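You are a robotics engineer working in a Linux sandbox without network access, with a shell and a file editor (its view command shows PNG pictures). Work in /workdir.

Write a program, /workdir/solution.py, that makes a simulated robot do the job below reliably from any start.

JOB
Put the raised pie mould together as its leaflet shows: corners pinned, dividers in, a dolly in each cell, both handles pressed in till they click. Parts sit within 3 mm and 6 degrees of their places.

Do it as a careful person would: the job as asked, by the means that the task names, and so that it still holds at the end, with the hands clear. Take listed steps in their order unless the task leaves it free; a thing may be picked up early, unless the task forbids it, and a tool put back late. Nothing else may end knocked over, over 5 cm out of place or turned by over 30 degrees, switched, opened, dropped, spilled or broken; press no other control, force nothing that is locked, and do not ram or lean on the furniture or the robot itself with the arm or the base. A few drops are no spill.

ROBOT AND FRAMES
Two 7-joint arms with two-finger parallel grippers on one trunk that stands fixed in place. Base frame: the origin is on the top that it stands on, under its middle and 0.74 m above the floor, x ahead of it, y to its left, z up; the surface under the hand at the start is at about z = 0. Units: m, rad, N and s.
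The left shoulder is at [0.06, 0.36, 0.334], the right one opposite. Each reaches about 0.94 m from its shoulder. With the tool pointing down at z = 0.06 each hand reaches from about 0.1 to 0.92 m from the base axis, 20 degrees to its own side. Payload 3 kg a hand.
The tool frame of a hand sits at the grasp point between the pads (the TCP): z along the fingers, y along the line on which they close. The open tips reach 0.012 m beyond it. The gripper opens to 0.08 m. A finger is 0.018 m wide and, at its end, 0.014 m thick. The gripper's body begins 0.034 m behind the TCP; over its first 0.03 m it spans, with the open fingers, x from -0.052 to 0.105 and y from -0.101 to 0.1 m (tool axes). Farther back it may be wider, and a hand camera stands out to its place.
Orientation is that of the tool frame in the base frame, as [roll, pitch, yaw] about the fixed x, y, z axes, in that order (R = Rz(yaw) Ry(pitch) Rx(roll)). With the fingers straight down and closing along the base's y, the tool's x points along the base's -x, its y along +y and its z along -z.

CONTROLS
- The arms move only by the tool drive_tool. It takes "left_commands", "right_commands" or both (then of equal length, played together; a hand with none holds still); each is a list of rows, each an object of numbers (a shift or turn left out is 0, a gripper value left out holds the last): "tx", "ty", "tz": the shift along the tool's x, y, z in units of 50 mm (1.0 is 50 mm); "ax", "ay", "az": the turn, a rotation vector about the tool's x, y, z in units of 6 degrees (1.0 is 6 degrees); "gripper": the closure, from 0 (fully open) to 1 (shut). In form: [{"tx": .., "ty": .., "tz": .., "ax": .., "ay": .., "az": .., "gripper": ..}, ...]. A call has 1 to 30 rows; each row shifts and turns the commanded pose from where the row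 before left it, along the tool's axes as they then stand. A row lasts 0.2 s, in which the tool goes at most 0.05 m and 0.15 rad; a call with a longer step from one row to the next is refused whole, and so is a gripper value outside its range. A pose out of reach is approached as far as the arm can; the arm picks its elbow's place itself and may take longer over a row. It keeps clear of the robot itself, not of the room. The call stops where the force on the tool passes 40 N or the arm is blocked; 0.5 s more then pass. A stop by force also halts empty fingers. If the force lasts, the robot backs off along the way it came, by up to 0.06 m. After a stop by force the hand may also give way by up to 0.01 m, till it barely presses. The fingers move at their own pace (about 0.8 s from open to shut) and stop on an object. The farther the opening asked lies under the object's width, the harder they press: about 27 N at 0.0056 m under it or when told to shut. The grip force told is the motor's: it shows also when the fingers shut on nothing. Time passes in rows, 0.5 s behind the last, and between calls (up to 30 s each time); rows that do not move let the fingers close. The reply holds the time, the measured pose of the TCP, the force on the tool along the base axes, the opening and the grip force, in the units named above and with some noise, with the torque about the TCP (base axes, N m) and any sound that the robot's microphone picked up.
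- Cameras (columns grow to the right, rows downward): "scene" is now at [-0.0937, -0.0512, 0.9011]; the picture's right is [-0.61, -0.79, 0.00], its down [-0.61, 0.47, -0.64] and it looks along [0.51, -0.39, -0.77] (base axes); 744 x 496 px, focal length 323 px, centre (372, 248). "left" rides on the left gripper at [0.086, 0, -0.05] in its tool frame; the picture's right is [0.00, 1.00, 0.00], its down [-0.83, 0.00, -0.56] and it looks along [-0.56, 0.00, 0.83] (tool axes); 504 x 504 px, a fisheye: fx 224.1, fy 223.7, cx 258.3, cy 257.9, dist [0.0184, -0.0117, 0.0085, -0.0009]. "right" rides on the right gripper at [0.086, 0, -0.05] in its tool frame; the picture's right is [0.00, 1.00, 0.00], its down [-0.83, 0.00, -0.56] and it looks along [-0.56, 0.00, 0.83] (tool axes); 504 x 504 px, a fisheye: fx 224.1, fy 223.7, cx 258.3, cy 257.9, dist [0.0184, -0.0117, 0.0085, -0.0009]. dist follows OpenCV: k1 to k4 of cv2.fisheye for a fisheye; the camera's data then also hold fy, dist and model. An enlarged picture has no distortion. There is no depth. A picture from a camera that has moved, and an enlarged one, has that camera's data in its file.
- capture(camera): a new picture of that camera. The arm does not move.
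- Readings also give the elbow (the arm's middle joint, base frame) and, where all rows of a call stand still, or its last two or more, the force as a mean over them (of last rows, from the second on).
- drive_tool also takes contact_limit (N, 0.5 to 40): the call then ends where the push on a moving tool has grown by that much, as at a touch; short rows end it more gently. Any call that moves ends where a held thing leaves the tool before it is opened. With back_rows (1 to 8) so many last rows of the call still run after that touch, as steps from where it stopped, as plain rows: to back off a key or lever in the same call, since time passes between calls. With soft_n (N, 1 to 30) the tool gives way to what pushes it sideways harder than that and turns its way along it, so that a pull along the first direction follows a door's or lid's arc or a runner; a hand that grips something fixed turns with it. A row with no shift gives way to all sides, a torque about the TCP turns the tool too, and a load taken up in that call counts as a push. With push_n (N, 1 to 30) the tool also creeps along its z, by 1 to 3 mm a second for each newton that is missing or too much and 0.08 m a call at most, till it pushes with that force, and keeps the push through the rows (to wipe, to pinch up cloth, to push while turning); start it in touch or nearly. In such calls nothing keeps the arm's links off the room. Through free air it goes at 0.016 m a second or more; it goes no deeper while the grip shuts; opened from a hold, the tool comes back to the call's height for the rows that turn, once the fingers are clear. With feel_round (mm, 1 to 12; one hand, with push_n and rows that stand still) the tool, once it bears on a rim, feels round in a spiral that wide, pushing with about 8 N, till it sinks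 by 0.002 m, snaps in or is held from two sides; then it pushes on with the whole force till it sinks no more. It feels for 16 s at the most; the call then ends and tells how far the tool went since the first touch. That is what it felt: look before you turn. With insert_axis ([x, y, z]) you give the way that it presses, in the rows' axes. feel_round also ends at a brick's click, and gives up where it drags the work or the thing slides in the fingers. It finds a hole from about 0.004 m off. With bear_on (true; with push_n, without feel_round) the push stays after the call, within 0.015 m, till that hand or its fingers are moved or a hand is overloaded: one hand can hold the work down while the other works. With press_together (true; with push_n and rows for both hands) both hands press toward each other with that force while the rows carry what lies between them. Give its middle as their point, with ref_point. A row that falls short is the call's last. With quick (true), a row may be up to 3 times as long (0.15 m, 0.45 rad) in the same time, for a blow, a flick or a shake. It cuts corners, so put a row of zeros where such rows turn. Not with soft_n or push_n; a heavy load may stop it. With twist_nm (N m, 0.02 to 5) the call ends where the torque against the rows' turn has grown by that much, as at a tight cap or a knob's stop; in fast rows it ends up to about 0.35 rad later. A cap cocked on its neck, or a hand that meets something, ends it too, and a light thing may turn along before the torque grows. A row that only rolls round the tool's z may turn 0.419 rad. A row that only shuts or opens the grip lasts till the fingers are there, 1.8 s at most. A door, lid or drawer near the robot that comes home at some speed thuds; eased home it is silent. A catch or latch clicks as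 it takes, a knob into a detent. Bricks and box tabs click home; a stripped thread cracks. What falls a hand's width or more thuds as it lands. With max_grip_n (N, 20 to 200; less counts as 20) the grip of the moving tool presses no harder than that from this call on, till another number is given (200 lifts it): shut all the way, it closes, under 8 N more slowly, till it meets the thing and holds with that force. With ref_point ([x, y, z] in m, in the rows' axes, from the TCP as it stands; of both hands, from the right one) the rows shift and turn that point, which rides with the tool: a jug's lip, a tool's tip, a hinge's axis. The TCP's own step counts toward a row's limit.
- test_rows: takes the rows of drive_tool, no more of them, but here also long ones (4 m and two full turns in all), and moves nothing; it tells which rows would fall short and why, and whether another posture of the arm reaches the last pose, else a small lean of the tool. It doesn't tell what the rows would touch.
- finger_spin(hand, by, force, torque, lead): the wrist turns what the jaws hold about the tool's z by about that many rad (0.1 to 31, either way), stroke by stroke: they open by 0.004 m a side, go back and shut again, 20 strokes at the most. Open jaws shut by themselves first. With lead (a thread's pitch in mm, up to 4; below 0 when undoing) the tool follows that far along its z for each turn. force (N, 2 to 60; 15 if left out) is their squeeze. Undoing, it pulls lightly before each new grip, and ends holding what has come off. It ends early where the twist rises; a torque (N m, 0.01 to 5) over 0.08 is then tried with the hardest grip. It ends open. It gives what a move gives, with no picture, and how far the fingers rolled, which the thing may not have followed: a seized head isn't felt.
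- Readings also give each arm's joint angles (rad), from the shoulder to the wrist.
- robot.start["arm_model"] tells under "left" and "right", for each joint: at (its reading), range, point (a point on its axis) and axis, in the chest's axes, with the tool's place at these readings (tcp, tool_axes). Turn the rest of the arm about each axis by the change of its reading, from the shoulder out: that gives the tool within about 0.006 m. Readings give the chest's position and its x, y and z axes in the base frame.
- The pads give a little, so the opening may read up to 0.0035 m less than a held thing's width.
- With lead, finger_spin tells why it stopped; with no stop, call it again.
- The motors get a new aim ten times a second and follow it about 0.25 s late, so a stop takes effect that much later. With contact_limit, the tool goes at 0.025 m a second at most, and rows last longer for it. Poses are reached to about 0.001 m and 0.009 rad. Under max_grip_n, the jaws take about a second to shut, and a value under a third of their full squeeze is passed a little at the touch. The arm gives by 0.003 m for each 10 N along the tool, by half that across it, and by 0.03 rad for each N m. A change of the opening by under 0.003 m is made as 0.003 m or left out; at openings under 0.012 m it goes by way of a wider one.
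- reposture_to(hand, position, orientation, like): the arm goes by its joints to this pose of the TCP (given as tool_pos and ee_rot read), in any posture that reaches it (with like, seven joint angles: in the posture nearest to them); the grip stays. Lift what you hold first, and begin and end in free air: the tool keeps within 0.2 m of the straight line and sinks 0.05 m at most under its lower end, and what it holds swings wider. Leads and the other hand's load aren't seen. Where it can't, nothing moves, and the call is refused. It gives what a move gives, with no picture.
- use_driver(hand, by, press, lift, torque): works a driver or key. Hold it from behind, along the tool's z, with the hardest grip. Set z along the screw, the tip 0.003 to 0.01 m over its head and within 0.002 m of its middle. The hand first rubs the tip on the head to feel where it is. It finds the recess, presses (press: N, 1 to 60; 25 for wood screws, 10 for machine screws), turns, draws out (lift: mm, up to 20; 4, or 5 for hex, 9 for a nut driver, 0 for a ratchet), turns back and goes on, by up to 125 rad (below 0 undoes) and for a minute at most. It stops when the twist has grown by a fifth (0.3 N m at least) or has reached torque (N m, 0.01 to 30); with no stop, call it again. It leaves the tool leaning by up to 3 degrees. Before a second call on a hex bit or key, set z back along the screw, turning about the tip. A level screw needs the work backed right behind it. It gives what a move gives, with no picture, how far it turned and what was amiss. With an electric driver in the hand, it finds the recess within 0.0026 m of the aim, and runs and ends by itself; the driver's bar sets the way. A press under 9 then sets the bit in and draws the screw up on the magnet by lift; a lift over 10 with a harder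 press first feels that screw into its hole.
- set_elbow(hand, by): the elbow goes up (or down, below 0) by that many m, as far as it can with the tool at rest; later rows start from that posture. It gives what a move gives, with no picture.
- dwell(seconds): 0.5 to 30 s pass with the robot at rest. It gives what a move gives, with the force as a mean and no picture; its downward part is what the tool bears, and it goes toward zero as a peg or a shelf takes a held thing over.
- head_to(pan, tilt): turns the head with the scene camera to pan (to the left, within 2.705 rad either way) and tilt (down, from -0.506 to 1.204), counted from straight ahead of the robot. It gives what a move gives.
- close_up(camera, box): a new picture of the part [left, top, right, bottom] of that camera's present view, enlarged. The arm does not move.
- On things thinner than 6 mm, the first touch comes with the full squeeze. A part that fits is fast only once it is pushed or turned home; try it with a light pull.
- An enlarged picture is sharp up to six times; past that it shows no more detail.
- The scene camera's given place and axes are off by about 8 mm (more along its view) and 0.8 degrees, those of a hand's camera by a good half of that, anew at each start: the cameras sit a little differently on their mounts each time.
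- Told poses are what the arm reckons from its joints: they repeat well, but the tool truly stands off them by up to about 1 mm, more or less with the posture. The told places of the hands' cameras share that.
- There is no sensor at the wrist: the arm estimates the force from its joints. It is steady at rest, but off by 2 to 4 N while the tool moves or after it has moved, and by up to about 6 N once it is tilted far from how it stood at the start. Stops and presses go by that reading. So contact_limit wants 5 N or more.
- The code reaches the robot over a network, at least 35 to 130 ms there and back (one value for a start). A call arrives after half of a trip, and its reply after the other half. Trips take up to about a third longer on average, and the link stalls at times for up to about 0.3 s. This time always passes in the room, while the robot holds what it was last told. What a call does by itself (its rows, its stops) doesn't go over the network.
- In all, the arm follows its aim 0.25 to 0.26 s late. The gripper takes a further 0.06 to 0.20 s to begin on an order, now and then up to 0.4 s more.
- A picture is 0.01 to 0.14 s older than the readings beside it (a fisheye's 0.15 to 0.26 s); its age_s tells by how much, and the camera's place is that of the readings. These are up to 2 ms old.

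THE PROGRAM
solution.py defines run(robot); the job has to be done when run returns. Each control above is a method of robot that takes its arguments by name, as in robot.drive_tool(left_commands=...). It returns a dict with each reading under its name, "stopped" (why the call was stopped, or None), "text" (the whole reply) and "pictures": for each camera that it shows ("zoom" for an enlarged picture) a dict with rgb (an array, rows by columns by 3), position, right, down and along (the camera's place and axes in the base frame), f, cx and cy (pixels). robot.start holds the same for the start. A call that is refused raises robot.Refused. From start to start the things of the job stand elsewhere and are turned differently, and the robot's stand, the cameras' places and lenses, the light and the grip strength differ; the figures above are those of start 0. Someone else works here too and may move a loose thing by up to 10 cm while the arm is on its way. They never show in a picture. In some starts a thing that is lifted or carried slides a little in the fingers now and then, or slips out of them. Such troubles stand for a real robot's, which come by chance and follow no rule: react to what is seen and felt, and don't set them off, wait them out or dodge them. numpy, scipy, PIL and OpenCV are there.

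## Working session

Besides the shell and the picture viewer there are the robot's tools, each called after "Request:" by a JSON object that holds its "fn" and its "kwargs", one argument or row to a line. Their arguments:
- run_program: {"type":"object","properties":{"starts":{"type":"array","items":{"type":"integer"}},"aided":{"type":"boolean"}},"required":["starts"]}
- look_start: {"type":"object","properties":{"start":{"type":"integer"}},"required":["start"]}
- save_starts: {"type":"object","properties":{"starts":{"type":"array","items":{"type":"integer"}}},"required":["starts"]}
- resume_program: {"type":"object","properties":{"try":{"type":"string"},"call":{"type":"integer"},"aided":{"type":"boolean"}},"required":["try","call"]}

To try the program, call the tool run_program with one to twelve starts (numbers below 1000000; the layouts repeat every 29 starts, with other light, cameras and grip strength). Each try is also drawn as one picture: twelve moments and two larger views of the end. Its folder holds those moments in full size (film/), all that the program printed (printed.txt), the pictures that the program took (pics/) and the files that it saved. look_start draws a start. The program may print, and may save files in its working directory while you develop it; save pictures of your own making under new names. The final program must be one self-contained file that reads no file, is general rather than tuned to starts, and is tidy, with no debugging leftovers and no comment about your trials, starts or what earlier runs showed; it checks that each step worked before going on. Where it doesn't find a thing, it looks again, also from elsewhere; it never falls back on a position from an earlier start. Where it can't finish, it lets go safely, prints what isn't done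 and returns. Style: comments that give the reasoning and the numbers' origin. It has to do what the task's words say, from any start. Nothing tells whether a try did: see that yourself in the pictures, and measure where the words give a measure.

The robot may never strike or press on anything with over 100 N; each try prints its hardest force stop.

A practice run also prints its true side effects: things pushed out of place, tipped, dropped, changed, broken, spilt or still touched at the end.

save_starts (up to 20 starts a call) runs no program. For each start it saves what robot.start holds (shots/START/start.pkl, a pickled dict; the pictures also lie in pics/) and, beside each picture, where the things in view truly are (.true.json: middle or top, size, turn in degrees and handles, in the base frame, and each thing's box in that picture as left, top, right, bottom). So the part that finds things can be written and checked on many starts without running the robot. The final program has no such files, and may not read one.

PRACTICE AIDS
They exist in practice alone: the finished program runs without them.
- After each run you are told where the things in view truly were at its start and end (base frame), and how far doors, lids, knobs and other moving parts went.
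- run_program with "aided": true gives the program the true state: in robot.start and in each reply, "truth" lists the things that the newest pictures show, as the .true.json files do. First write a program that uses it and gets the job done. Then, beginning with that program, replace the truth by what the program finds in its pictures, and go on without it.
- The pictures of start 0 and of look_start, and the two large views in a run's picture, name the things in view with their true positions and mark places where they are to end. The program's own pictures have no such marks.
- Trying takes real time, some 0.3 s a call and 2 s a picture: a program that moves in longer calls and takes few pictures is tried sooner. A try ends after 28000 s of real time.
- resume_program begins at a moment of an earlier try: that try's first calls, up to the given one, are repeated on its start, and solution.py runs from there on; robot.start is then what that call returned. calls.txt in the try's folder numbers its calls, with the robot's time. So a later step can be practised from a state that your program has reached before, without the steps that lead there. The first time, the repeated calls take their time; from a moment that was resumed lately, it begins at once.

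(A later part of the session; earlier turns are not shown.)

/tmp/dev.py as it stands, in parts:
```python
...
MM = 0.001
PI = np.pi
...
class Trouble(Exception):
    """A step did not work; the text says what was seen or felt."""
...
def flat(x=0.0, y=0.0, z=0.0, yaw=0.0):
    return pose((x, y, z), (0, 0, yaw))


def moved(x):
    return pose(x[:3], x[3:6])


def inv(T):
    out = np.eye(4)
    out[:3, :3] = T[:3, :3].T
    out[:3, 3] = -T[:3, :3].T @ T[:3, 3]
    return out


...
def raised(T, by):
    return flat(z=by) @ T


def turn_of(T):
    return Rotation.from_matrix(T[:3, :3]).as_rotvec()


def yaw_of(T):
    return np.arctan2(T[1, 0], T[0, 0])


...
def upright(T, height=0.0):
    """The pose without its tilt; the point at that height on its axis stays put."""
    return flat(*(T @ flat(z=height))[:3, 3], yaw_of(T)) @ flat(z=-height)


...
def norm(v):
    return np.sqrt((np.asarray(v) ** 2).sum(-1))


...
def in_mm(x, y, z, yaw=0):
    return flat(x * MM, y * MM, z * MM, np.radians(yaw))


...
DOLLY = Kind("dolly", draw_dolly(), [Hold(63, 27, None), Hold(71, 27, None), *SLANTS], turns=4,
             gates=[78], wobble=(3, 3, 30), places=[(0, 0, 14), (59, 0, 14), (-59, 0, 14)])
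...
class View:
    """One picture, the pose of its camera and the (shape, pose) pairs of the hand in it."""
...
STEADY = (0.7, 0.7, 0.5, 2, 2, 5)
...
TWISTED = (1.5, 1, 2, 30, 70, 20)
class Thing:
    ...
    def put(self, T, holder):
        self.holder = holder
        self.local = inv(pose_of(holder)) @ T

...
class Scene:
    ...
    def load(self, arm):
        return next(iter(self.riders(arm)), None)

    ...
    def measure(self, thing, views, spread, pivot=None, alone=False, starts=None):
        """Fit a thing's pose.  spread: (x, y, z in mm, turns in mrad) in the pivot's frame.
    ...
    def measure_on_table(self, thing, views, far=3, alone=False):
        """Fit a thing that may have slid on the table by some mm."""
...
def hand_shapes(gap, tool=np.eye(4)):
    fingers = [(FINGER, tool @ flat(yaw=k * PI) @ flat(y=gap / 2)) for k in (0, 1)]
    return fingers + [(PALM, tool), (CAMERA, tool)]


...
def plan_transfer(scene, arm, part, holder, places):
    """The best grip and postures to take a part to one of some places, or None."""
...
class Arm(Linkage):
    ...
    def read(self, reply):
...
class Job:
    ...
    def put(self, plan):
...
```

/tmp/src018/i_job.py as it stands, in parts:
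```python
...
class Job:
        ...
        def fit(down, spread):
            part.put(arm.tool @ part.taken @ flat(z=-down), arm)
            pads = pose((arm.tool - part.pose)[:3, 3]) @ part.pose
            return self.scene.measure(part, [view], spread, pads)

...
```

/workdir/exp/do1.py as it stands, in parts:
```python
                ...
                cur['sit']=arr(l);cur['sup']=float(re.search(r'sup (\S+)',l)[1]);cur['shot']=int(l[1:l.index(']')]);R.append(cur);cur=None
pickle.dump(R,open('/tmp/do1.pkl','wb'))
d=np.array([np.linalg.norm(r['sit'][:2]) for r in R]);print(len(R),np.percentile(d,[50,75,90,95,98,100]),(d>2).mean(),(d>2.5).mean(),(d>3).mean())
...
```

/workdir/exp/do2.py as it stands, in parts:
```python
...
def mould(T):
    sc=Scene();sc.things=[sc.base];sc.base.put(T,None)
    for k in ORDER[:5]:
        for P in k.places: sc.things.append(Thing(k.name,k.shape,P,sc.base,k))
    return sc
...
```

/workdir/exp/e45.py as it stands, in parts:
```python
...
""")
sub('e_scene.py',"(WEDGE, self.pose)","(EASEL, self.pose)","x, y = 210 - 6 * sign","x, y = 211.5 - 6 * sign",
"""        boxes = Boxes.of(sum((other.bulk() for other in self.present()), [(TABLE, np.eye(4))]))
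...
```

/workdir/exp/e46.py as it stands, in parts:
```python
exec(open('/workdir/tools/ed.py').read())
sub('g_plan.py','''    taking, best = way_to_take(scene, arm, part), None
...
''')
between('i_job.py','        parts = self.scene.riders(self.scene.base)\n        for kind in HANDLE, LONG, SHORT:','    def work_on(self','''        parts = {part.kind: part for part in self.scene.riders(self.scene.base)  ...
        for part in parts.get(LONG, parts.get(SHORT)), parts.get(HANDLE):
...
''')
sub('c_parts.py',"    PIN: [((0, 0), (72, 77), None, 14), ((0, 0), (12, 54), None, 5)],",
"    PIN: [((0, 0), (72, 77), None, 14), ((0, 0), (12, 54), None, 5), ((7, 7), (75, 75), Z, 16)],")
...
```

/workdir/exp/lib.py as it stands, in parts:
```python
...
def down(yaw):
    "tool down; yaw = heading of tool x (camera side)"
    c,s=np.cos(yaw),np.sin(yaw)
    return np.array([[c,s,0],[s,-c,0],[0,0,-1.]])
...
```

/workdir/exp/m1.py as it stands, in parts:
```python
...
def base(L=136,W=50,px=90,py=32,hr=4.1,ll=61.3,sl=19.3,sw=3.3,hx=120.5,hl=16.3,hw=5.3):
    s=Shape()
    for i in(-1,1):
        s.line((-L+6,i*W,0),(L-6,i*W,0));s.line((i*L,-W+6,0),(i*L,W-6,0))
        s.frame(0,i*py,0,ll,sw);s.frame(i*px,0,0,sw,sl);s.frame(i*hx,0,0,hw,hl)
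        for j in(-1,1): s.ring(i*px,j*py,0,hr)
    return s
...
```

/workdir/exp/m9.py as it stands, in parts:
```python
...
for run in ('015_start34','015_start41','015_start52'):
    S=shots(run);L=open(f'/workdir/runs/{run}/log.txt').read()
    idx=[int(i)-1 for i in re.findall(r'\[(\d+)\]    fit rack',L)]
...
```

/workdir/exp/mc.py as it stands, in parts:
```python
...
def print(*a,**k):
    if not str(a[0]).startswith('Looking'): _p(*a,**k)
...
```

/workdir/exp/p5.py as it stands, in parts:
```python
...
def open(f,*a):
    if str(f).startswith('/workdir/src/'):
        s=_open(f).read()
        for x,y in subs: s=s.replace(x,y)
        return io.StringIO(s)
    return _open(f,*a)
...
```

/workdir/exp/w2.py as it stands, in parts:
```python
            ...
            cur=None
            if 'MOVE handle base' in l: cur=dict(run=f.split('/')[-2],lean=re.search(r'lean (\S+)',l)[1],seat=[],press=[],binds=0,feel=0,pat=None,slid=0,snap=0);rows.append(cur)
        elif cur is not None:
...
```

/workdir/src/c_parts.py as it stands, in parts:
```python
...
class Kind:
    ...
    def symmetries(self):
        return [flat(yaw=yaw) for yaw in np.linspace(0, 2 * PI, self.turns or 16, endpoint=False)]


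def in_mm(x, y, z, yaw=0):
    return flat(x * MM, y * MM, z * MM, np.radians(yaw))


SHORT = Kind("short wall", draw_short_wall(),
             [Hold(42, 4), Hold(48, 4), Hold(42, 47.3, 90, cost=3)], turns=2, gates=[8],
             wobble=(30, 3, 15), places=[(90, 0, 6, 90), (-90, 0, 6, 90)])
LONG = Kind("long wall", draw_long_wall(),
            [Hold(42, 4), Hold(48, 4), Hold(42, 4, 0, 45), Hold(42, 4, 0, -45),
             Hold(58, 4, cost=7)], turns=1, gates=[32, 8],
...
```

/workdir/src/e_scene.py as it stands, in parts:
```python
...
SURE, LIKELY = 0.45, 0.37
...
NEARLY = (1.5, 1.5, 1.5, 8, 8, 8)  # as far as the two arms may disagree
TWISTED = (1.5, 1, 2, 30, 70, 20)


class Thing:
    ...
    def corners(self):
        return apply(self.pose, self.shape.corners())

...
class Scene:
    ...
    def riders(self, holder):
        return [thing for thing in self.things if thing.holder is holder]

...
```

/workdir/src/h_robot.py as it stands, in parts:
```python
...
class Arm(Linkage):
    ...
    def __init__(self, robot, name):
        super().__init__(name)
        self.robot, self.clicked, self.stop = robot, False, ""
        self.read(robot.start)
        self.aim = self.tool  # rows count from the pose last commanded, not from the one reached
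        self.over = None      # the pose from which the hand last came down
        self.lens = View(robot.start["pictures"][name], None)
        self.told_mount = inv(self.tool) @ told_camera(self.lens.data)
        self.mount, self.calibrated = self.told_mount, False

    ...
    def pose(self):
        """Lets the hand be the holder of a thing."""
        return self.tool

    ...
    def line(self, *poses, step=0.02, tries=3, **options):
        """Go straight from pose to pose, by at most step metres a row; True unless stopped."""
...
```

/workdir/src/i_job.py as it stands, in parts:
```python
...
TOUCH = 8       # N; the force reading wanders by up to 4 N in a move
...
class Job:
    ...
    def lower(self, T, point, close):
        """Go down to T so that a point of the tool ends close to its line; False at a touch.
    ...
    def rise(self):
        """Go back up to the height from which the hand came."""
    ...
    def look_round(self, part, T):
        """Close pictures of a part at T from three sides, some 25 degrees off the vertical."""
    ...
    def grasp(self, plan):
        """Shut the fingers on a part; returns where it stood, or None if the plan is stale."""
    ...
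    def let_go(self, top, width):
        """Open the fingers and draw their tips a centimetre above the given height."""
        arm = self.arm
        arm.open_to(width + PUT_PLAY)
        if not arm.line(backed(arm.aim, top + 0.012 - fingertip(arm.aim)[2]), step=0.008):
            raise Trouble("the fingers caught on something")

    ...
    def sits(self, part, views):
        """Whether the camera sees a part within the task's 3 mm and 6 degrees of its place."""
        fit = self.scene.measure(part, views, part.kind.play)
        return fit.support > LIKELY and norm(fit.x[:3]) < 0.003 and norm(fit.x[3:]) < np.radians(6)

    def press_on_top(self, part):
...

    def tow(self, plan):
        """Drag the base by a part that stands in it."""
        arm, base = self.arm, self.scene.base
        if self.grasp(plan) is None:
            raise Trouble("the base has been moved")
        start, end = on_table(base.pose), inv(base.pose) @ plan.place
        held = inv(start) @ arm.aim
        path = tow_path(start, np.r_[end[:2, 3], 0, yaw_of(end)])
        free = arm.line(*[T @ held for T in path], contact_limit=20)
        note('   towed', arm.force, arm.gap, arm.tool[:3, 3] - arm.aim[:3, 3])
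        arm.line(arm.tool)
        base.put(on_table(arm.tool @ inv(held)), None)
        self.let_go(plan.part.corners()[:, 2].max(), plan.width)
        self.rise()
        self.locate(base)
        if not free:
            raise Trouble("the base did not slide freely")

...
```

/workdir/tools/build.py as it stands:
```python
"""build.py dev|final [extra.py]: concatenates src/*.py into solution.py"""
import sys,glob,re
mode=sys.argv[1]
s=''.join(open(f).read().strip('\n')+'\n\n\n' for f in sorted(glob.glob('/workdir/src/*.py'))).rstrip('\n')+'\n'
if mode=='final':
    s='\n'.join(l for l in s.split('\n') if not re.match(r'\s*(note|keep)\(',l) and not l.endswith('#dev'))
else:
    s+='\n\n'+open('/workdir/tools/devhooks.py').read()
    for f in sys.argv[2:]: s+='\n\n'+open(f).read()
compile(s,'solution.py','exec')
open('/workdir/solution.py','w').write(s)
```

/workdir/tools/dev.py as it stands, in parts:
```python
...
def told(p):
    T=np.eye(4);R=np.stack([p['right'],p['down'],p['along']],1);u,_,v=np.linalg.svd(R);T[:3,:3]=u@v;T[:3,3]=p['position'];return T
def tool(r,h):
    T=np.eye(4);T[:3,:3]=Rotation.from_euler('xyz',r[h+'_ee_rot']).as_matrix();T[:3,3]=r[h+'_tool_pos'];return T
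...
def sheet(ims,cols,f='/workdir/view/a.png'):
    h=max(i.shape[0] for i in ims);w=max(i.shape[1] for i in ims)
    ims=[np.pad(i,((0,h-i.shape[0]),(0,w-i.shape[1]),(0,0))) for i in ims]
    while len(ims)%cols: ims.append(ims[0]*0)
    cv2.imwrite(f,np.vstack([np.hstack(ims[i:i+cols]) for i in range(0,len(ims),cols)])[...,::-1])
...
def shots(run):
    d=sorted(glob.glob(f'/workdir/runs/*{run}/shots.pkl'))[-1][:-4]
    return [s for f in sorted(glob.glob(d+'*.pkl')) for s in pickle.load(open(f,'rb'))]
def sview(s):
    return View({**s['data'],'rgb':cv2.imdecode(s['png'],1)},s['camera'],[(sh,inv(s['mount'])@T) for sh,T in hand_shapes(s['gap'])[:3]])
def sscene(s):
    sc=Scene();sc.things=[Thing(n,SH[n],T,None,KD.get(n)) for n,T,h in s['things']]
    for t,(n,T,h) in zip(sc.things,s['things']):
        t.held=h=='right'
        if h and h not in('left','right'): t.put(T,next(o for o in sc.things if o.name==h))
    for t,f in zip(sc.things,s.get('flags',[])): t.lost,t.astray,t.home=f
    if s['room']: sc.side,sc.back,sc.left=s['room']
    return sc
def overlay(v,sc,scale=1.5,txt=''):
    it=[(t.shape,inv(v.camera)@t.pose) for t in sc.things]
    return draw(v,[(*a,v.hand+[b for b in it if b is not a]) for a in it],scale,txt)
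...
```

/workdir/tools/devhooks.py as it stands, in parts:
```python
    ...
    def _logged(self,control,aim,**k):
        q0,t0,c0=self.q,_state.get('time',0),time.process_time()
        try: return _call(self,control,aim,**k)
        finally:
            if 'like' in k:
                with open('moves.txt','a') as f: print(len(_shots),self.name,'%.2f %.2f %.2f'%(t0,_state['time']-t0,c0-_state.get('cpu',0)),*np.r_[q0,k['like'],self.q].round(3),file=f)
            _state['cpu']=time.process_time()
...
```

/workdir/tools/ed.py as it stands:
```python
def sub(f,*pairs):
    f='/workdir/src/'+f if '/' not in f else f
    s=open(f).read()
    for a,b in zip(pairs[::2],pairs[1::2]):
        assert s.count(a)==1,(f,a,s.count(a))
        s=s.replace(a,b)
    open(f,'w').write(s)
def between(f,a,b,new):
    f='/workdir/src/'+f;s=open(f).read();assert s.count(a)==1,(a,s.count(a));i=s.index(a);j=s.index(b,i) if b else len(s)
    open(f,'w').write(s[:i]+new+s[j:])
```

```bash
cd /workdir && cat tools/case.py | head -30; cat tools/resume.py | head -50; tail -n +21 tools/dev.py; cat tools/sv.py | head -30
```

```text
# case.py RUN:SHOT[:lostname] ...: registers resume cases, prints the call numbers
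import sys,json,os
f='/workdir/cases.json';C=json.load(open(f)) if os.path.exists(f) else {}
for a in sys.argv[1:]:
    run,shot,*name=a.split(':');L=[l.split() for l in open(f'/workdir/runs/{run}/calls.txt')];P=[l for l in L if l[-1] in('capture','close_up')]
    import pickle,glob;S=[s for g in sorted(glob.glob(f'/workdir/runs/{run}/shots*.pkl')) for s in pickle.load(open(g,'rb'))];l=P[len(P)-len(S)+int(shot)]
    C[a]=[float(l[1]),S[int(shot)]['q'].tolist()];print(run,'call',l[0],'time',l[1])
json.dump(C,open(f,'w'))
import json
_init=Job.__init__
def _restored(job,robot):
    if robot.start['time']<1: return _init(job,robot)
    C=json.load(open('/workdir/cases.json'));key=min(C,key=lambda k:abs(C[k][0]-robot.start['time'])*.001+norm(np.array(C[k][1])-robot.start['right_joint angles']))
    run,shot,*name=key.split(':');S=[s for f in sorted(__import__('glob').glob(f'/workdir/runs/{run}/shots*.pkl')) for s in pickle.load(open(f,'rb'))];s=S[int(shot)];note('CASE',key,robot.start['time'],C[key][0])
    for c in ('right','left'): robot.start.setdefault('pictures',{}).update(robot.capture(camera=c)['pictures'])
    _init(job,robot);sc=job.scene;job.arm.mount=s['mount'];job.arm.calibrated=True
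    job.unseen=[] if any(n=='tray' for n,T,h in s['things']) else [(Thing('tray',TRAY),[])]
    sc.side,sc.back,sc.left=s['room'];KD={k.name:k for k in ORDER};H=dict(base=sc.base,rack=sc.rack,block=sc.block,tray=Thing('tray',TRAY),right=job.arm,left=job.arm.other)
    for n,T,h in s['things']:
        t=H.get(n) or Thing(n,KD[n].shape if n in KD else LEAFLET,kind=KD.get(n));t.put(T,None);sc.things.append(t)
    for t,(n,T,h) in zip(sc.things,s['things']):
        if h: t.put(T,H[h]);t.home=t.clicked=h=='base'
        if h in('left','right'): t.taken=t.local;t.width=round(float(H[h].gap)+.0004,3)
    for t,f in zip(sc.things,s.get('flags',[])): t.lost,t.astray,t.home=f
    if name: sc.lose(max((t for t in sc.things if t.name==name[0] and not t.holder),key=lambda t:t.pose[2,3]))
    for x in S[:8]:
        if x['data'].get('model')=='fisheye' and abs(x['tool'][2,3]-.34)<.01 and x['gap']<.05 and not x['things']:
            sc.first_views.append(View({**x['data'],'rgb':cv2.imdecode(x['png'],1)},x['camera']));_shots.append(x)
Job.__init__=_restored
    while len(ims)%cols: ims.append(ims[0]*0)
    cv2.imwrite(f,np.vstack([np.hstack(ims[i:i+cols]) for i in range(0,len(ims),cols)])[...,::-1])
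def dimfit(make,dims,sig,sights,spread,x0=None,its=(4,3,2,1.5,1,1)):
    "sights: (view, place(x), screens); joint fit of dims (dict, mm) and x"
    keys=list(sig);x=np.zeros(len(spread)) if x0 is None else x0.copy();d0=dict(dims);dims=dict(dims)
    for gate in its:
        sh=make(**dims);alt=[make(**{**dims,k:dims[k]+1e-4}) for k in keys];A=[];r=[];w=[]
        for view,place,scr in sights:
            T=place(x);eye=inv(T)[:3,3];con=lambda s:s.points+s.radius[:,None]*unit(np.cross(s.along,s.points-eye))
            P,uv,run=seen_edges(view,sh,T,scr)
            if not len(P): continue
            from scipy.spatial import cKDTree
            idx=cKDTree(con(sh)).query(P)[1];n=run[:,::-1]*[-1,1]
            J=[((view.pixels(apply(place(x+d),P))-uv)*n).sum(1)/1e-6 for d in 1e-6*np.eye(len(x))]+[((view.pixels(apply(T,con(s)[idx]))-uv)*n).sum(1)/1e-4 if len(s.points)==len(sh.points) else 0*idx for s in alt]
            c=edge_strength(view,uv,run,np.full(len(P),10.),81);l,m,rr=c[:,:-2],c[:,1:-1],c[:,2:]
            wh=(np.arange(1,80)-40+np.clip((rr-l)/np.maximum(2*(2*m-l-rr),1e-9),-1,1))/4
            near=((m>l)&(m>=rr))*m*m/(m*m+.035**2)*np.exp(-.5*(wh/gate)**2);k=near.argmax(1);i=np.arange(len(P))
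            A.append(np.stack(J,1));r.append(wh[i,k]);w.append(near[i,k])
        A,r,w=map(np.concatenate,(A,r,w));pr=np.r_[spread,[sig[k] for k in keys]]**-2.
        H=(A.T*w)@A+np.diag(pr);s=np.linalg.solve(H,(A.T*w)@r-pr*np.r_[x,[dims[k]-d0[k] for k in keys]])
        x+=s[:len(x)]
        for k,v in zip(keys,s[len(x):]): dims[k]+=v
    print('support %.2f rms %.2f'%(w.mean(),np.sqrt((w*r*r).sum()/w.sum())),' '.join('%s=%.2f(%.2f)'%(k,dims[k],e) for k,e in zip(keys,np.sqrt(np.diag(np.linalg.inv(H)))[len(x):])))
    return dims,x
sys.path.insert(0,'/workdir/tools')
from plot import truth
def tpose(t): return flat(*t['centre'][:2],t['foot_top_z'][0],np.radians(t['yaw']))
def calview(p,run):
    M,Mn=pickle.load(open('/workdir/exp/mount.pkl','rb'))[run,p['hand']];return View(p,told(p)@inv(Mn)@M)
keep=lambda *a:None
SH={'leaflet':LEAFLET,'base':BASE,'rack':RACK,'block':BLOCK,'tray':TRAY,**{k.name:k.shape for k in ORDER}};KD={k.name:k for k in ORDER}
def shots(run):
    d=sorted(glob.glob(f'/workdir/runs/*{run}/shots.pkl'))[-1][:-4]
    return [s for f in sorted(glob.glob(d+'*.pkl')) for s in pickle.load(open(f,'rb'))]
def sview(s):
    return View({**s['data'],'rgb':cv2.imdecode(s['png'],1)},s['camera'],[(sh,inv(s['mount'])@T) for sh,T in hand_shapes(s['gap'])[:3]])
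def sscene(s):
    sc=Scene();sc.things=[Thing(n,SH[n],T,None,KD.get(n)) for n,T,h in s['things']]
    for t,(n,T,h) in zip(sc.things,s['things']):
        t.held=h=='right'
        if h and h not in('left','right'): t.put(T,next(o for o in sc.things if o.name==h))
    for t,f in zip(sc.things,s.get('flags',[])): t.lost,t.astray,t.home=f
    if s['room']: sc.side,sc.back,sc.left=s['room']
    return sc
def overlay(v,sc,scale=1.5,txt=''):
    it=[(t.shape,inv(v.camera)@t.pose) for t in sc.things]
    return draw(v,[(*a,v.hand+[b for b in it if b is not a]) for a in it],scale,txt)
def state(run,i,S={}):
    "scene and arms of a shot"
    if run not in S: S[run]=shots(run)
    s=S[run][i];sc=sscene(s)
    sc.base,sc.rack,sc.block=(next(t for t in sc.things if t.name==n) for n in('base','rack','block'))
    a,b=Linkage('right'),Linkage('left');a.other,b.other=b,a
    (a.q,b.q)=(s['q'],s['lq']) if s['hand']=='right' else (s['lq'],s['q'])
    for m in a,b: m.pose=m.chain(m.q)[8]
    for t,(n,T,h) in zip(sc.things,s['things']):
        if h in('left','right'): t.put(T,a if h=='right' else b)
    sc.first_views=[sview(x) for x in S[run][3:8] if not x['things']]
    return sc,a,S[run]
# sv.py run cols scale idx... (negative scale: no overlay)
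exec(open('/workdir/tools/dev.py').read())
S=shots(sys.argv[1]);sc=float(sys.argv[3]);idx=[]
for a in sys.argv[4:]:
    if ':' in a: x,y=a.split(':'); idx+=list(range(int(x),min(int(y),len(S))))
    else: idx.append(int(a))
sheet([overlay(sview(S[i]),sscene(S[i]) if sc>0 else Scene(),abs(sc),str(i)) for i in idx],int(sys.argv[2]))
```

```bash
cd /workdir && cat > exp/do3.py <<'E'
exec(open('/workdir/tools/dev.py').read())
note=lambda *a:None
np.set_printoptions(precision=1,suppress=True,linewidth=200)
R=pickle.load(open('/tmp/do1.pkl','rb'));runs=sorted({r['f'] for r in R if r['f'][:3] in sys.argv[1].split(',')});OUT=[]
FLAT=(2.5,2.5,0,0,0,40)
for run in runs:
    S=shots(run);L=open(f'runs/{run}/log.txt').read().split('\n');later=[];h=False
    for l in L:
        if ' MOVE ' in l: h='MOVE handle base' in l
        if h and 'fit base alone' in l: later.append(int(l[1:l.index(']')])-2)
    for r in [r for r in R if r['f']==run]:
        if r['shot']>=len(S): continue
        def dolly(sc): return min((t for t in sc.things if t.kind is DOLLY and t.holder and t.holder.name=='base'),key=lambda t:abs(t.local[0,3]-r['place']))
        s=S[r['shot']-1];sc=sscene(s);a=sc.measure(dolly(sc),[sview(s)],FLAT,starts=[np.eye(4)]*3)
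        ref=[]
        for i in later:
            if i+2>=len(S): continue
            sc=sscene(S[i+2]);v=sview(S[i]);d=dolly(sc);b=d.holder
            b.put(sc.measure(b,[v],STEADY,alone=True).pose,None)
            g=sc.measure(d,[v],FLAT,starts=[np.eye(4)]*3)
            if g.count>80 and g.support>.42: ref.append(g.x[:2]*1000)
        OUT.append((r,a.x*1000,a.support,ref))
        if norm(a.x[:2])>.0014 or any(norm(x)>1.8 for x in ref): print(run,r['shot'],r['lean'],r['place'],'old',r['sit'][:2],'new',a.x[:2]*1000,'%.2f'%a.support,'ref',*ref,flush=True)
pickle.dump(OUT,open(f'/tmp/do3_{sys.argv[1]}.pkl','wb'))
E
export OMP_NUM_THREADS=1; (timeout 560 python exp/do3.py 058,050 > /tmp/a.txt 2>&1 &  timeout 560 python exp/do3.py 059,062 > /tmp/b.txt 2>&1; wait); cat /tmp/a.txt /tmp/b.txt | head -50
```

```text
050_start187 85 0.3 -0.059 old [ 0.5 -0.3] new [0.5 0.1] 0.47 ref [1.1 1.2] [ 1.4 -1.4]
050_start190 69 -0.7 0.059 old [ 0.1 -1.5] new [ 0.1 -2.8] 0.42 ref [ 0.1 -1.4] [-0.  -1.5]
058_start194 83 1.0 0.059 old [-0.5 -0.4] new [-0.7 -0. ] 0.41 ref [-1.  -1.5] [-0.6 -0.4]
058_start198 89 0.0 0.059 old [-0.   0.8] new [0.8 2.1] 0.50 ref [0.8 0.4]
058_start201 82 -0.5 0.059 old [0.3 0. ] new [1.  1.4] 0.33 ref [0.2 0.3]
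058_start203 75 1.0 0.059 old [-0.1 -0.7] new [ 0.  -0.9] 0.59 ref [ 0.3 -1.8] [0.  0.1]
058_start203 102 0.2 0.0 old [0.8 1. ] new [0.8 0.8] 0.42 ref [ 0.9 -0.2] [0.8 1.7]
058_start204 97 -0.7 0.0 old [ 0.3 -1.2] new [ 0.2 -0.7] 0.52 ref [ 0.7 -0.9] [ 0.6 -2. ]
058_start205 80 0.45 0.059 old [0.2 0.1] new [ 0.4 -0. ] 0.55 ref [ 1.2 -0.5] [ 1.7 -0.6]
058_start205 86 0.0 0.0 old [-0.2  1.8] new [-0.1  1.6] 0.50 ref [-0.2 -0.1] [0.  0.7]
059_start208 69 0.6 0.059 old [0.1 0.2] new [0.2 0.4] 0.44 ref [-0.1  0.9] [0.1 1.9]
059_start208 81 0.45 -0.059 old [0.3 0.2] new [ 0.8 -0.5] 0.54 ref [ 1.1 -0.4] [ 2.6 -0.4]
059_start211 77 0.2 0.059 old [-0.4  0.5] new [-0.3 -0.3] 0.37 ref [-0.3  0.4] [-0.1  1.8] [ 0.4 -0.7]
059_start213 68 0.8 0.059 old [0.4 0.4] new [0.3 0.2] 0.49 ref [-1.6 -0.2] [-1.7 -1. ]
059_start213 74 0.45 0.0 old [-0.7 -0.3] new [-0.6 -0.4] 0.51 ref [-1.8 -0.5] [-1.9 -1.4]
059_start213 80 1.0 -0.059 old [-0.3 -2. ] new [ 0.5 -1.7] 0.28 ref [ 0.1 -1.8] [-0.6 -1.1]
059_start214 77 0.2 0.0 old [-2.4  0.6] new [-2.   1.1] 0.48 ref [-2.1  0.7]
059_start214 83 0.45 0.059 old [ 0.3 -0.1] new [ 0.9 -0. ] 0.36 ref [ 0.2 -0.3] [-2.2 -0.4]
059_start217 83 -0.5 0.059 old [ 0.  -0.1] new [0.1 0. ] 0.35 ref [-0.  0.] [-3.6 -0. ]
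062_start219 104 0.2 0.059 old [-1.  -1.4] new [-1.1 -1. ] 0.43 ref [-1.2 -1.4] [-1.1 -0.6]
062_start221 119 -0.7 0.0 old [0.7 1.9] new [-0.5 -4.8] 0.44 ref [-0.3 -1.4]
062_start221 125 0.3 0.059 old [ 0.4 -0.4] new [ 0.3 -0.6] 0.47 ref [ 0.7 -0.2] [-3.4 -0.2]
062_start224 84 -0.5 0.059 old [-0.1  1.4] new [0.8 3.9] 0.46 ref [-0.4  1.2]
062_start226 99 -0.69 -0.059 old [0.2 1.4] new [0.2 1.9] 0.48 ref [0.5 1.4]
062_start227 80 0.45 0.0 old [-0.2  0.2] new [0.2 0. ] 0.46 ref [ 0.4 -0.1] [ 1.8 -0. ]
062_start227 86 0.0 0.059 old [0.8 1.1] new [1.3 1.9] 0.53 ref [0.4 0.7] [0.4 1.7]
```

```bash
cd /workdir && python tools/build.py dev
```

```text
(no output)
```

Request:
{"fn": "run_program", "kwargs": {
  "starts": [237]
}}

```text
start 237: the program ran to its end; ended at 934 s after 536 calls; force stops 0; side effects: none; picture: runs/065_start237/film.png
truly, at the start (base frame, m): mould base middle [0.33, -0.205, 0.007], turned -90.0 degrees; long mould wall middle [0.409, 0.062, 0.044], turned -94.0 degrees; short mould wall middle [0.353, 0.123, 0.044], turned -94.0 degrees; copper divider middle [0.293, 0.127, 0.048], turned -94.0 degrees; long mould wall middle [0.468, 0.057, 0.044], turned -94.0 degrees; short mould wall middle [0.344, 0.011, 0.044], turned -94.0 degrees; copper divider middle [0.285, 0.016, 0.048], turned -94.0 degrees; corner pin middle [0.374, -0.464, 0.048], turned -97.0 degrees; corner pin middle [0.368, -0.507, 0.048], turned -97.0 degrees; corner pin middle [0.42, -0.469, 0.048], turned -97.0 degrees; corner pin middle [0.414, -0.512, 0.048], turned -97.0 degrees; pie dolly middle [0.199, -0.164, 0.045], turned 170.0 degrees; pie dolly middle [0.203, -0.236, 0.045], turned -117.0 degrees; pie dolly middle [0.239, -0.477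, 0.045], turned 109.0 degrees; mould handle middle [0.332, -0.44, 0.043], turned -7.0 degrees; mould handle middle [0.322, -0.521, 0.043], turned -7.0 degrees
truly, at the end (base frame, m): mould base middle [0.33, -0.205, 0.007], turned -90.0 degrees; long mould wall middle [0.363, -0.205, 0.04], turned -90.0 degrees; short mould wall middle [0.331, -0.115, 0.04], turned 180.0 degrees; copper divider middle [0.331, -0.175, 0.053], turned -180.0 degrees; long mould wall middle [0.299, -0.205, 0.04], turned 90.0 degrees; short mould wall middle [0.33, -0.295, 0.04], turned -180.0 degrees; copper divider middle [0.331, -0.234, 0.053], turned 180.0 degrees; corner pin middle [0.363, -0.115, 0.049], turned -46.0 degrees; corner pin middle [0.363, -0.295, 0.049], turned -113.0 degrees; corner pin middle [0.299, -0.115, 0.049], turned -69.0 degrees; corner pin middle [0.298, -0.295, 0.049], turned -159.0 degrees; pie dolly middle [0.331, -0.146, 0.059], turned 180.0 degrees; pie dolly middle [0.33, -0.206, 0.059], turned 90.0 degrees; pie dolly middle [0.332, -0.264, 0.059], turned 180.0 degrees; mould handle middle [0.331, -0.085, 0.025], turned 90.0 degrees; mould handle middle [0.33, -0.325, 0.025], turned -90.0 degrees
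Looking again, because the short wall has slipped out of the fingers.
The mould is together: every part is in its place and both handles have clicked.
```

```bash
cd /workdir && cat > exp/do4.py <<'E'
__name__='x';exec(open('/workdir/exp/do2.py').read())
S=shots('065_start237');mount,tm=S[-1]['mount'],S[-1]['told_mount']
def pic(n,gap):
    fn=f'/workdir/runs/064_start237/pics/{n}_zoom.png';p=json.load(open(fn[:-3]+'json'));p['rgb']=cv2.imread(fn)[...,::-1].copy()
    v=View(p,told(p)@inv(tm)@mount,hand_shapes(gap,inv(mount))[:3]);v.tool=told(p)@inv(tm);return v
sc=mould(in_mm(330,-204.7,0,-90));D=[t for t in sc.things if t.kind is DOLLY];d=D[1];ims=[]
d.put(in_mm(239,-477,0,109),None)
a,b=pic(349,.037),pic(352,.037)
f=sc.measure_on_table(d,[a,b]);print('table',f.pose[:3,3]*1000,turn_of(f.pose)*1000,f.support,'tool',b.tool[:3,3]*1000,b.tool[:3,2]*100,b.tool[:3,1]*100)
d.put(f.pose,None);ims.append(overlay(b,sc,1.3));loc=inv(raised(b.tool,-.028))@f.pose
for n in 359,363:
    v=pic(n,.027);d.put(v.tool@loc,None);print(n,'tool',v.tool[:3,3]*1000,'as taken',d.pose[:3,3]*1000,d.pose[:2,2]*1000)
    pads=flat(*v.tool[:3,3],np.arctan2(-v.tool[0,1],v.tool[1,1]))
    for nm,f in ('same',sc.measure(d,[v],(1.5,.6,1.2,5,10,6),pivot=pads,starts=[np.eye(4)]*4)),('slid',sc.measure(d,[v],(1.5,.6,2.2,5,12,6),pivot=pads,starts=[flat(z=z*MM) for z in (13,7,-6,-10,-13,-16,-20)])),('tw',sc.measure(d,[v],TWISTED,pivot=pads,starts=[np.eye(4)]*3)):
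        print('  ',nm,f.pose[:3,3]*1000,f.pose[:2,2]*1000,'%.2f %.2f'%(f.support,1-f.doubt))
    ims.append(overlay(v,sc,1.3))
v=pic(370,.034);print('tool',v.tool[:3,3]*1000)
f=sc.measure(sc.base,[pic(360,.027),pic(363,.027)],STEADY,alone=True);print('base',f.pose[:3,3]*1000,f.support);sc.base.put(f.pose,None)
d.put(sc.base.pose@DOLLY.places[1],sc.base)
for sp in DOLLY.play,DOLLY.play,(2.5,2.5,0,0,0,40):
    f=sc.measure(d,[v],sp);print(f.x*1000,f.support)
ims.append(overlay(v,sc,1.3));sheet(ims,2)
E
OMP_NUM_THREADS=1 python exp/do4.py
```

```text
table [ 239.3 -477.1    0.8] [  -1.2   -1.4 1897.1] 0.6047046497110776 tool [ 238.7 -477.1  113.1] [-63.2 -55.6 -54. ] [-66.   75.1  -0. ]
359 tool [ 330.2 -262.4  228.2] as taken [ 330.  -262.6  143.9] [ 0.9 -3.7]
   same [ 330.6 -262.3  143.5] [-4.6 -1.9] 0.63 0.64
   slid [ 330.6 -262.3  143.5] [-4.6 -1.9] 0.63 0.64
   tw [ 330.8 -262.3  143.4] [-6.9 -2.4] 0.63 0.64
363 tool [ 330.5 -262.5  185.5] as taken [ 329.5 -263.2  101.2] [8.9 2.9]
   same [ 329.5 -264.8   98.8] [10.  23.4] 0.52 0.53
   slid [ 329.9 -264.5   97.6] [ 4.8 21.9] 0.46 0.47
   tw [ 332.6 -268.3   99.7] [-26.2  66.7] 0.59 0.60
tool [ 330.1 -263.3  132.8]
base [ 330.2 -204.3   -0. ] 0.5633139325221918
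[-1.   0.3  0.3 -1.2  0.3 -4.1] 0.3858326079637998
[-0.9  0.3  0.3 -1.8 -1.1 -4.4] 0.38886790313970077
[ 3.7  0.3  0.  -0.   0.  -2.3] 0.5488316104438145
```

View /workdir/view/a.png

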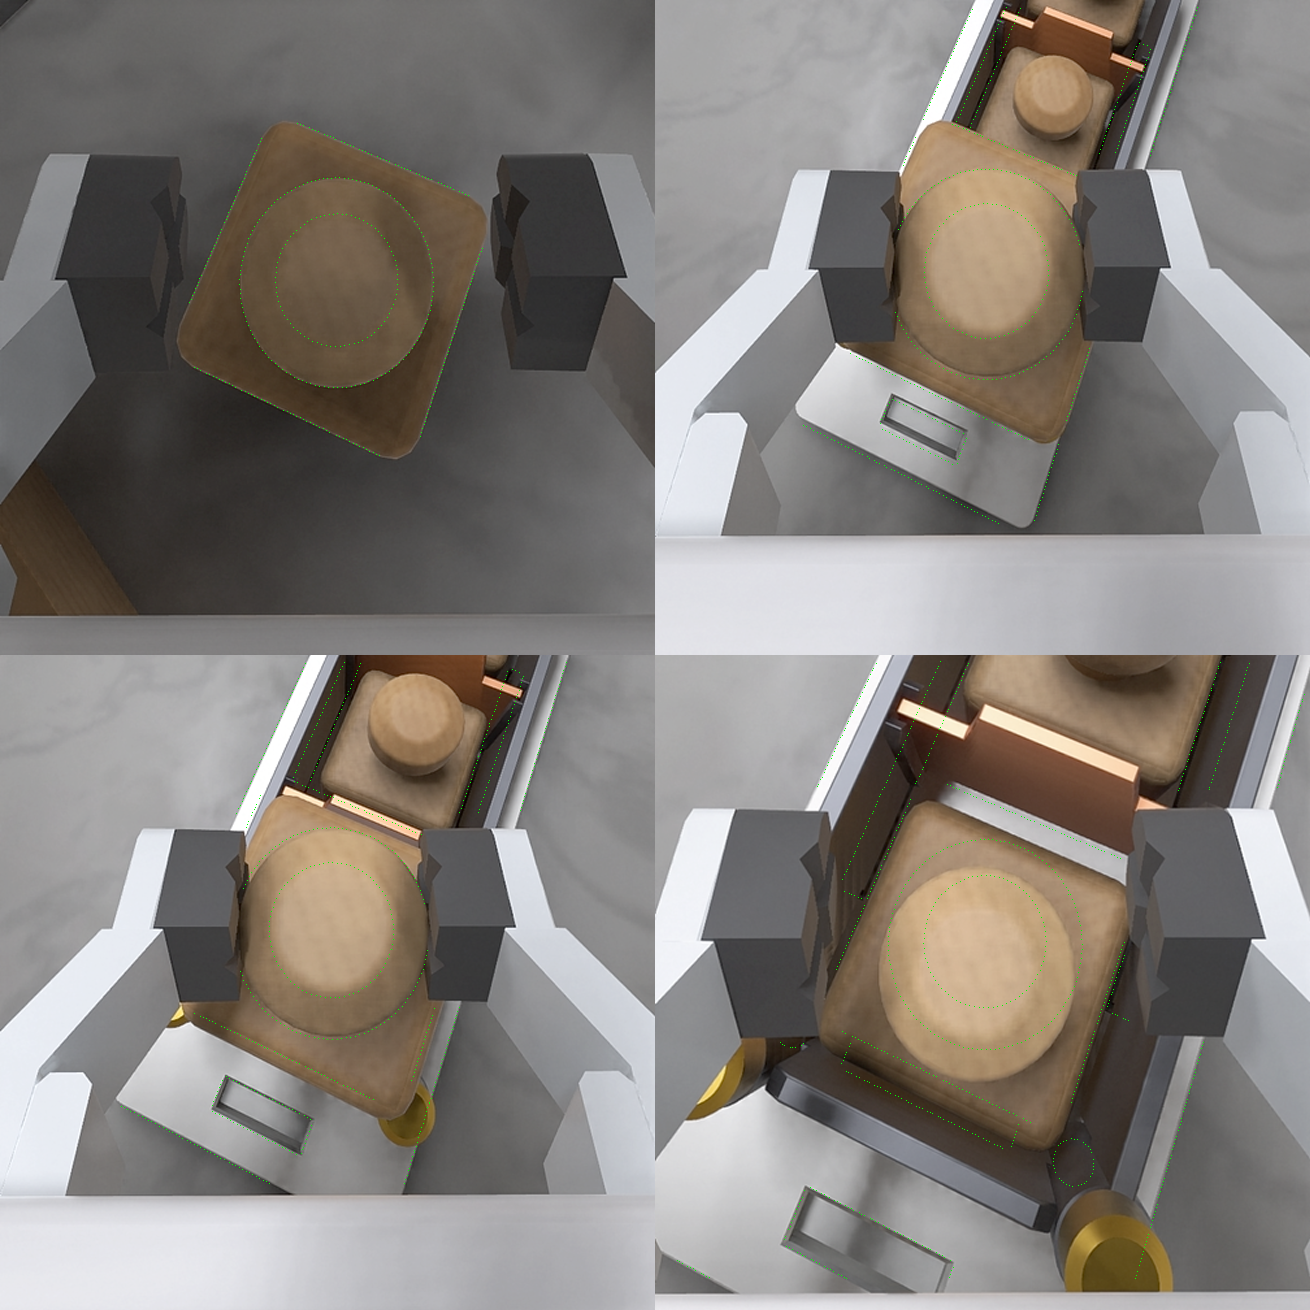

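```bash
cd /workdir && ls pics | head; ls runs | head -12; for r in runs/00[1-3]*; do echo $r; ls $r/pics | grep png | head -12 | tr '\n' ' '; done; ls view | head -30; grep -n "^SIDES" -A1 src/*.py; sed -n 130,175p src/g_plan.py
```

```text
003_start4
004_start5
005_start5
006_start5
007_start22
008_start29
008_start30
008_start31
008_start32
008_start33
009_start24
010_start28
runs/003_start4
005_zoom.png a.png
layouts.png
src/e_stray.py:3:SIDES = unit(RNG.normal(size=(400, 3)))  # directions from which a part may be seen
src/e_stray.py-4-
                cost = take_cost[:, None] + 1.5 * put_cost + 0.15 * travel + extra
                i, j = np.unravel_index(cost.argmin(), cost.shape)
                if not best or cost[i, j] < best.cost:
                    best = Plan(cost[i, j], part, grip, width, take[i], holder, place, put[j])
    return best


def plan_press(scene, arm, part):
    """A posture from which the shut fingertips go straight down onto a part's top."""
    room = Room(scene, arm, 0, without=part)
    top = apply(part.pose, part.shape.bounds()[1] * [0, 0, 1])
    for lean, yaw in itertools.product(LEANS, yaw_of(part.pose) + np.arange(8) * PI / 4):
        T = hand_down(yaw, lean)
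        q, cost = descents(room, pose(top - fingertip(T)) @ T, 0.05)
        if len(q):
            return q[cost.argmin()]
    raise Trouble(f"the hand has no way to press on the {part.name}")


def floor_room(scene, thing, poses):
    """Free table round a thing if it stood at each of the poses."""
    ends = Shape()
    ends.block((-2000, 2000), (-2000, scene.side / MM), (0, 50))
    ends.block((-2000, 2000), (scene.left / MM, 2000), (0, 50))
    ends.block((-2000, 0), (-2000, 2000), (0, 50))
    ends.block((0, 132), (-425, -295), (0, 50))  # the arm's foot
    others = [(other.shape, other.pose) for other in scene.present()
              if other is not thing and not other.holder]
    body = Boxes.of([(thing.shape, np.eye(4))])
    return Boxes.of(others + [(ends, np.eye(4))]).to_boxes(body, np.array(poses))


def free_spots(scene, part, count):
    """(holder, pose on it) where a part can be set down for a while."""
    spots = scene.seats(part)
    if part.kind in (DOLLY, HANDLE):  # these stand on the bare table, best well off the foot
        ring = [on_table(FOOT) @ flat(yaw=yaw) @ flat(reach) for reach in (0.35, 0.3, 0.4, 0.25)
                for yaw in sorted(np.arange(-1.5, 1.5, 0.15), key=abs)]
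        spots += [(None, T) for T, free in zip(ring, floor_room(scene, part, ring)) if free > 0.03]
    return spots[:count]


def plan_relay(scene, arm, part, places):
    """A transfer to a free spot from which another grip takes the part on to its place."""
    for holder, T in free_spots(scene, part, 12):
        later, twin = scene.imagine()
```

```bash
cd /workdir && for r in runs/00[3-7]*; do echo $r; ls $r | tr '\n' ' '; ls $r/pics | grep png | head -14 | tr '\n' ' '; echo; done; grep -l -i "leaflet" exp/*.py | tr '\n' ' '
```

```text
runs/003_start4
calls.txt film.png pics printed.txt solution.py 005_zoom.png 
runs/004_start5
calls.txt film.png printed.txt shots.pkl solution.py 
runs/005_start5
calls.txt film.png printed.txt shots.pkl solution.py 
runs/006_start5
calls.txt film.png printed.txt shots.pkl solution.py 
runs/007_start22
calls.txt film.png printed.txt solution.py 
exp/e45.py exp/e6.py exp/g1.py exp/h9.py exp/p1.py exp/p4.py exp/s3.py exp/u5.py exp/w11.py exp/x5.py exp/y1.py ls: cannot access 'runs/004_start5/pics': No such file or directory
ls: cannot access 'runs/005_start5/pics': No such file or directory
ls: cannot access 'runs/006_start5/pics': No such file or directory
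ls: cannot access 'runs/007_start22/pics': No such file or directory
```

View /workdir/runs/003_start4/pics/005_zoom.png

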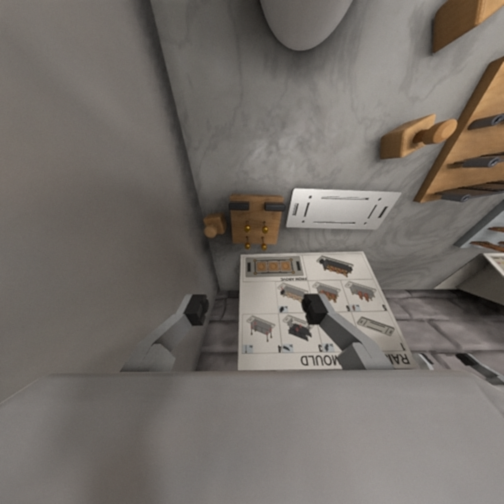

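```bash
cd /workdir && python - <<'E'
exec(open('tools/ed.py').read())
sub('e_scene.py',"""TWISTED = (1.5, 1, 2, 30, 70, 20)
""","""TWISTED = (1.5, 1, 2, 30, 70, 20)
IN_CELL = (2.5, 2.5, 0, 0, 0, 50)  # a dolly has 6 mm of play to each side
""")
sub('c_parts.py',"""        return [flat(yaw=yaw) for yaw in np.linspace(0, 2 * PI, self.turns or 16, endpoint=False)]
""","""        return [flat(yaw=yaw) for yaw in np.linspace(0, 2 * PI, self.turns or 16, endpoint=False)]

    def miss(self, T):
        \"\"\"How a part that stands at T on the base is shifted and turned from its place.\"\"\"
        misses = [inv(place @ turn) @ T for place in self.places for turn in self.symmetries()]
        return min(misses, key=share_of_leeway)


def share_of_leeway(miss):
    \"\"\"How much of the task's 3 mm or 6 degrees a miss uses up.\"\"\"
    return max(norm(miss[:3, 3]) / 0.003, norm(turn_of(miss)) / np.radians(6))
""")
sub('i_job.py',"""        return fit.support > LIKELY and norm(fit.x[:3]) < 0.003 and norm(fit.x[3:]) < np.radians(6)
""","""        return fit.support > LIKELY and share_of_leeway(moved(fit.x)) < 1
""","""    def tow(self, plan):
""","""    def see_dollies(self, dollies):
        \"\"\"Measure the dollies from three sides, each time against the mould in that picture.\"\"\"
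        scene, base, fits = self.scene, self.scene.base, []
        for view in self.look_round(dollies[0], base.pose @ DOLLY.places[0]):
            mould = scene.measure_on_table(base, [view])
            if mould.support > self.bar:
                base.put(mould.pose, None)
                fits.append([scene.measure(part, [view], IN_CELL, starts=[np.eye(4)] * 4)
                             for part in dollies])
        if not fits:
            raise Trouble("the dollies are not to be seen in their cells")
        for part, own in zip(dollies, zip(*fits)):
            shifts = [fit.x for fit in own if fit.support > LIKELY] or [np.zeros(6)]
            part.local = part.local @ moved(np.median(shifts, 0))
            note('DOLLY', part.local[:2, 3] * 1000, np.degrees(yaw_of(DOLLY.miss(part.local))).round(1), (part.pose[:2, 3] * 1000).round(1), *[(f.x[[0, 1, 5]] * 1000).round(1) for f in own], np.array([f.support for f in own]).round(2))

    def shift(self, part):
        \"\"\"Lift a dolly a little and set it down in the middle of its cell.\"\"\"
        arm, base = self.arm, self.scene.base
        place = part.local @ inv(DOLLY.miss(part.local))
        plan = plan_transfer(self.scene, arm, part, base, [place])
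        if plan and self.grasp(plan) is not None:
            T = upright(base.pose @ place) @ plan.grip
            if arm.line(raised(arm.aim, 0.006), contact_limit=TOUCH):
                self.lower(T, np.zeros(3), 0.0007)
            arm.line(arm.tool)
            self.let_go(part.corners()[:, 2].max(), plan.width)
            self.rise()

    def centre_dollies(self):
        \"\"\"Slots and holes guide the other parts, but a dolly stays wherever it was set down.\"\"\"
        dollies = [part for part in self.scene.riders(self.scene.base) if part.kind is DOLLY]
        for allowed in 0.5, 0.6, 0.7, np.inf:  # the rest of the leeway is for the camera's error
            self.see_dollies(dollies)
            adrift = [part for part in dollies if share_of_leeway(DOLLY.miss(part.local)) > allowed]
            for part in adrift:
                self.shift(part)
            if not adrift:
                break

    def tow(self, plan):
""")
E
grep -n "def assemble" -A18 src/i_job.py; tail -14 src/i_job.py
```

```text
768:    def assemble(self):
769-        self.persist(self.prepare)
770-        towing = [SHORT, LONG, HANDLE]  # the first of each pair gives the hand a grip on the base
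771-        for _ in range(70):  # fifteen parts, a few of them moved twice, and ample to spare
772-            if not self.undone():
773-                return
774-            kind = self.undone()[0].kind
775-            one_waits = [part.astray for part in self.scene.loose(kind)] == [False]
776-            if kind in towing and one_waits and not self.held:
777-                towing.remove(kind)
778-                self.persist(self.make_room)
779-            self.persist(functools.partial(self.work_on, kind))
780-        raise Trouble("the work does not get on")
781-
782-    def withdraw(self):
783-        """Set down what the hand still holds, and take the hand well above the work."""
784-        with contextlib.suppress(*self.troubles):
785-            self.get_clear()
786-            part = self.held
            self.picture_from_above(-0.3)


def run(robot):
    job = Job(robot)
    try:
        job.assemble()
        print("The mould is together: every part is in its place and both handles have clicked.")
    except job.troubles as trouble:
        left = collections.Counter(part.name for part in job.undone())
        names = ", ".join(f"{count} x {name}" for name, count in left.items())
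        print(f"Not finished, because {trouble}. Not in place: {names or 'all parts'}.")
        note('GAVE UP', trouble)
    job.withdraw()
```

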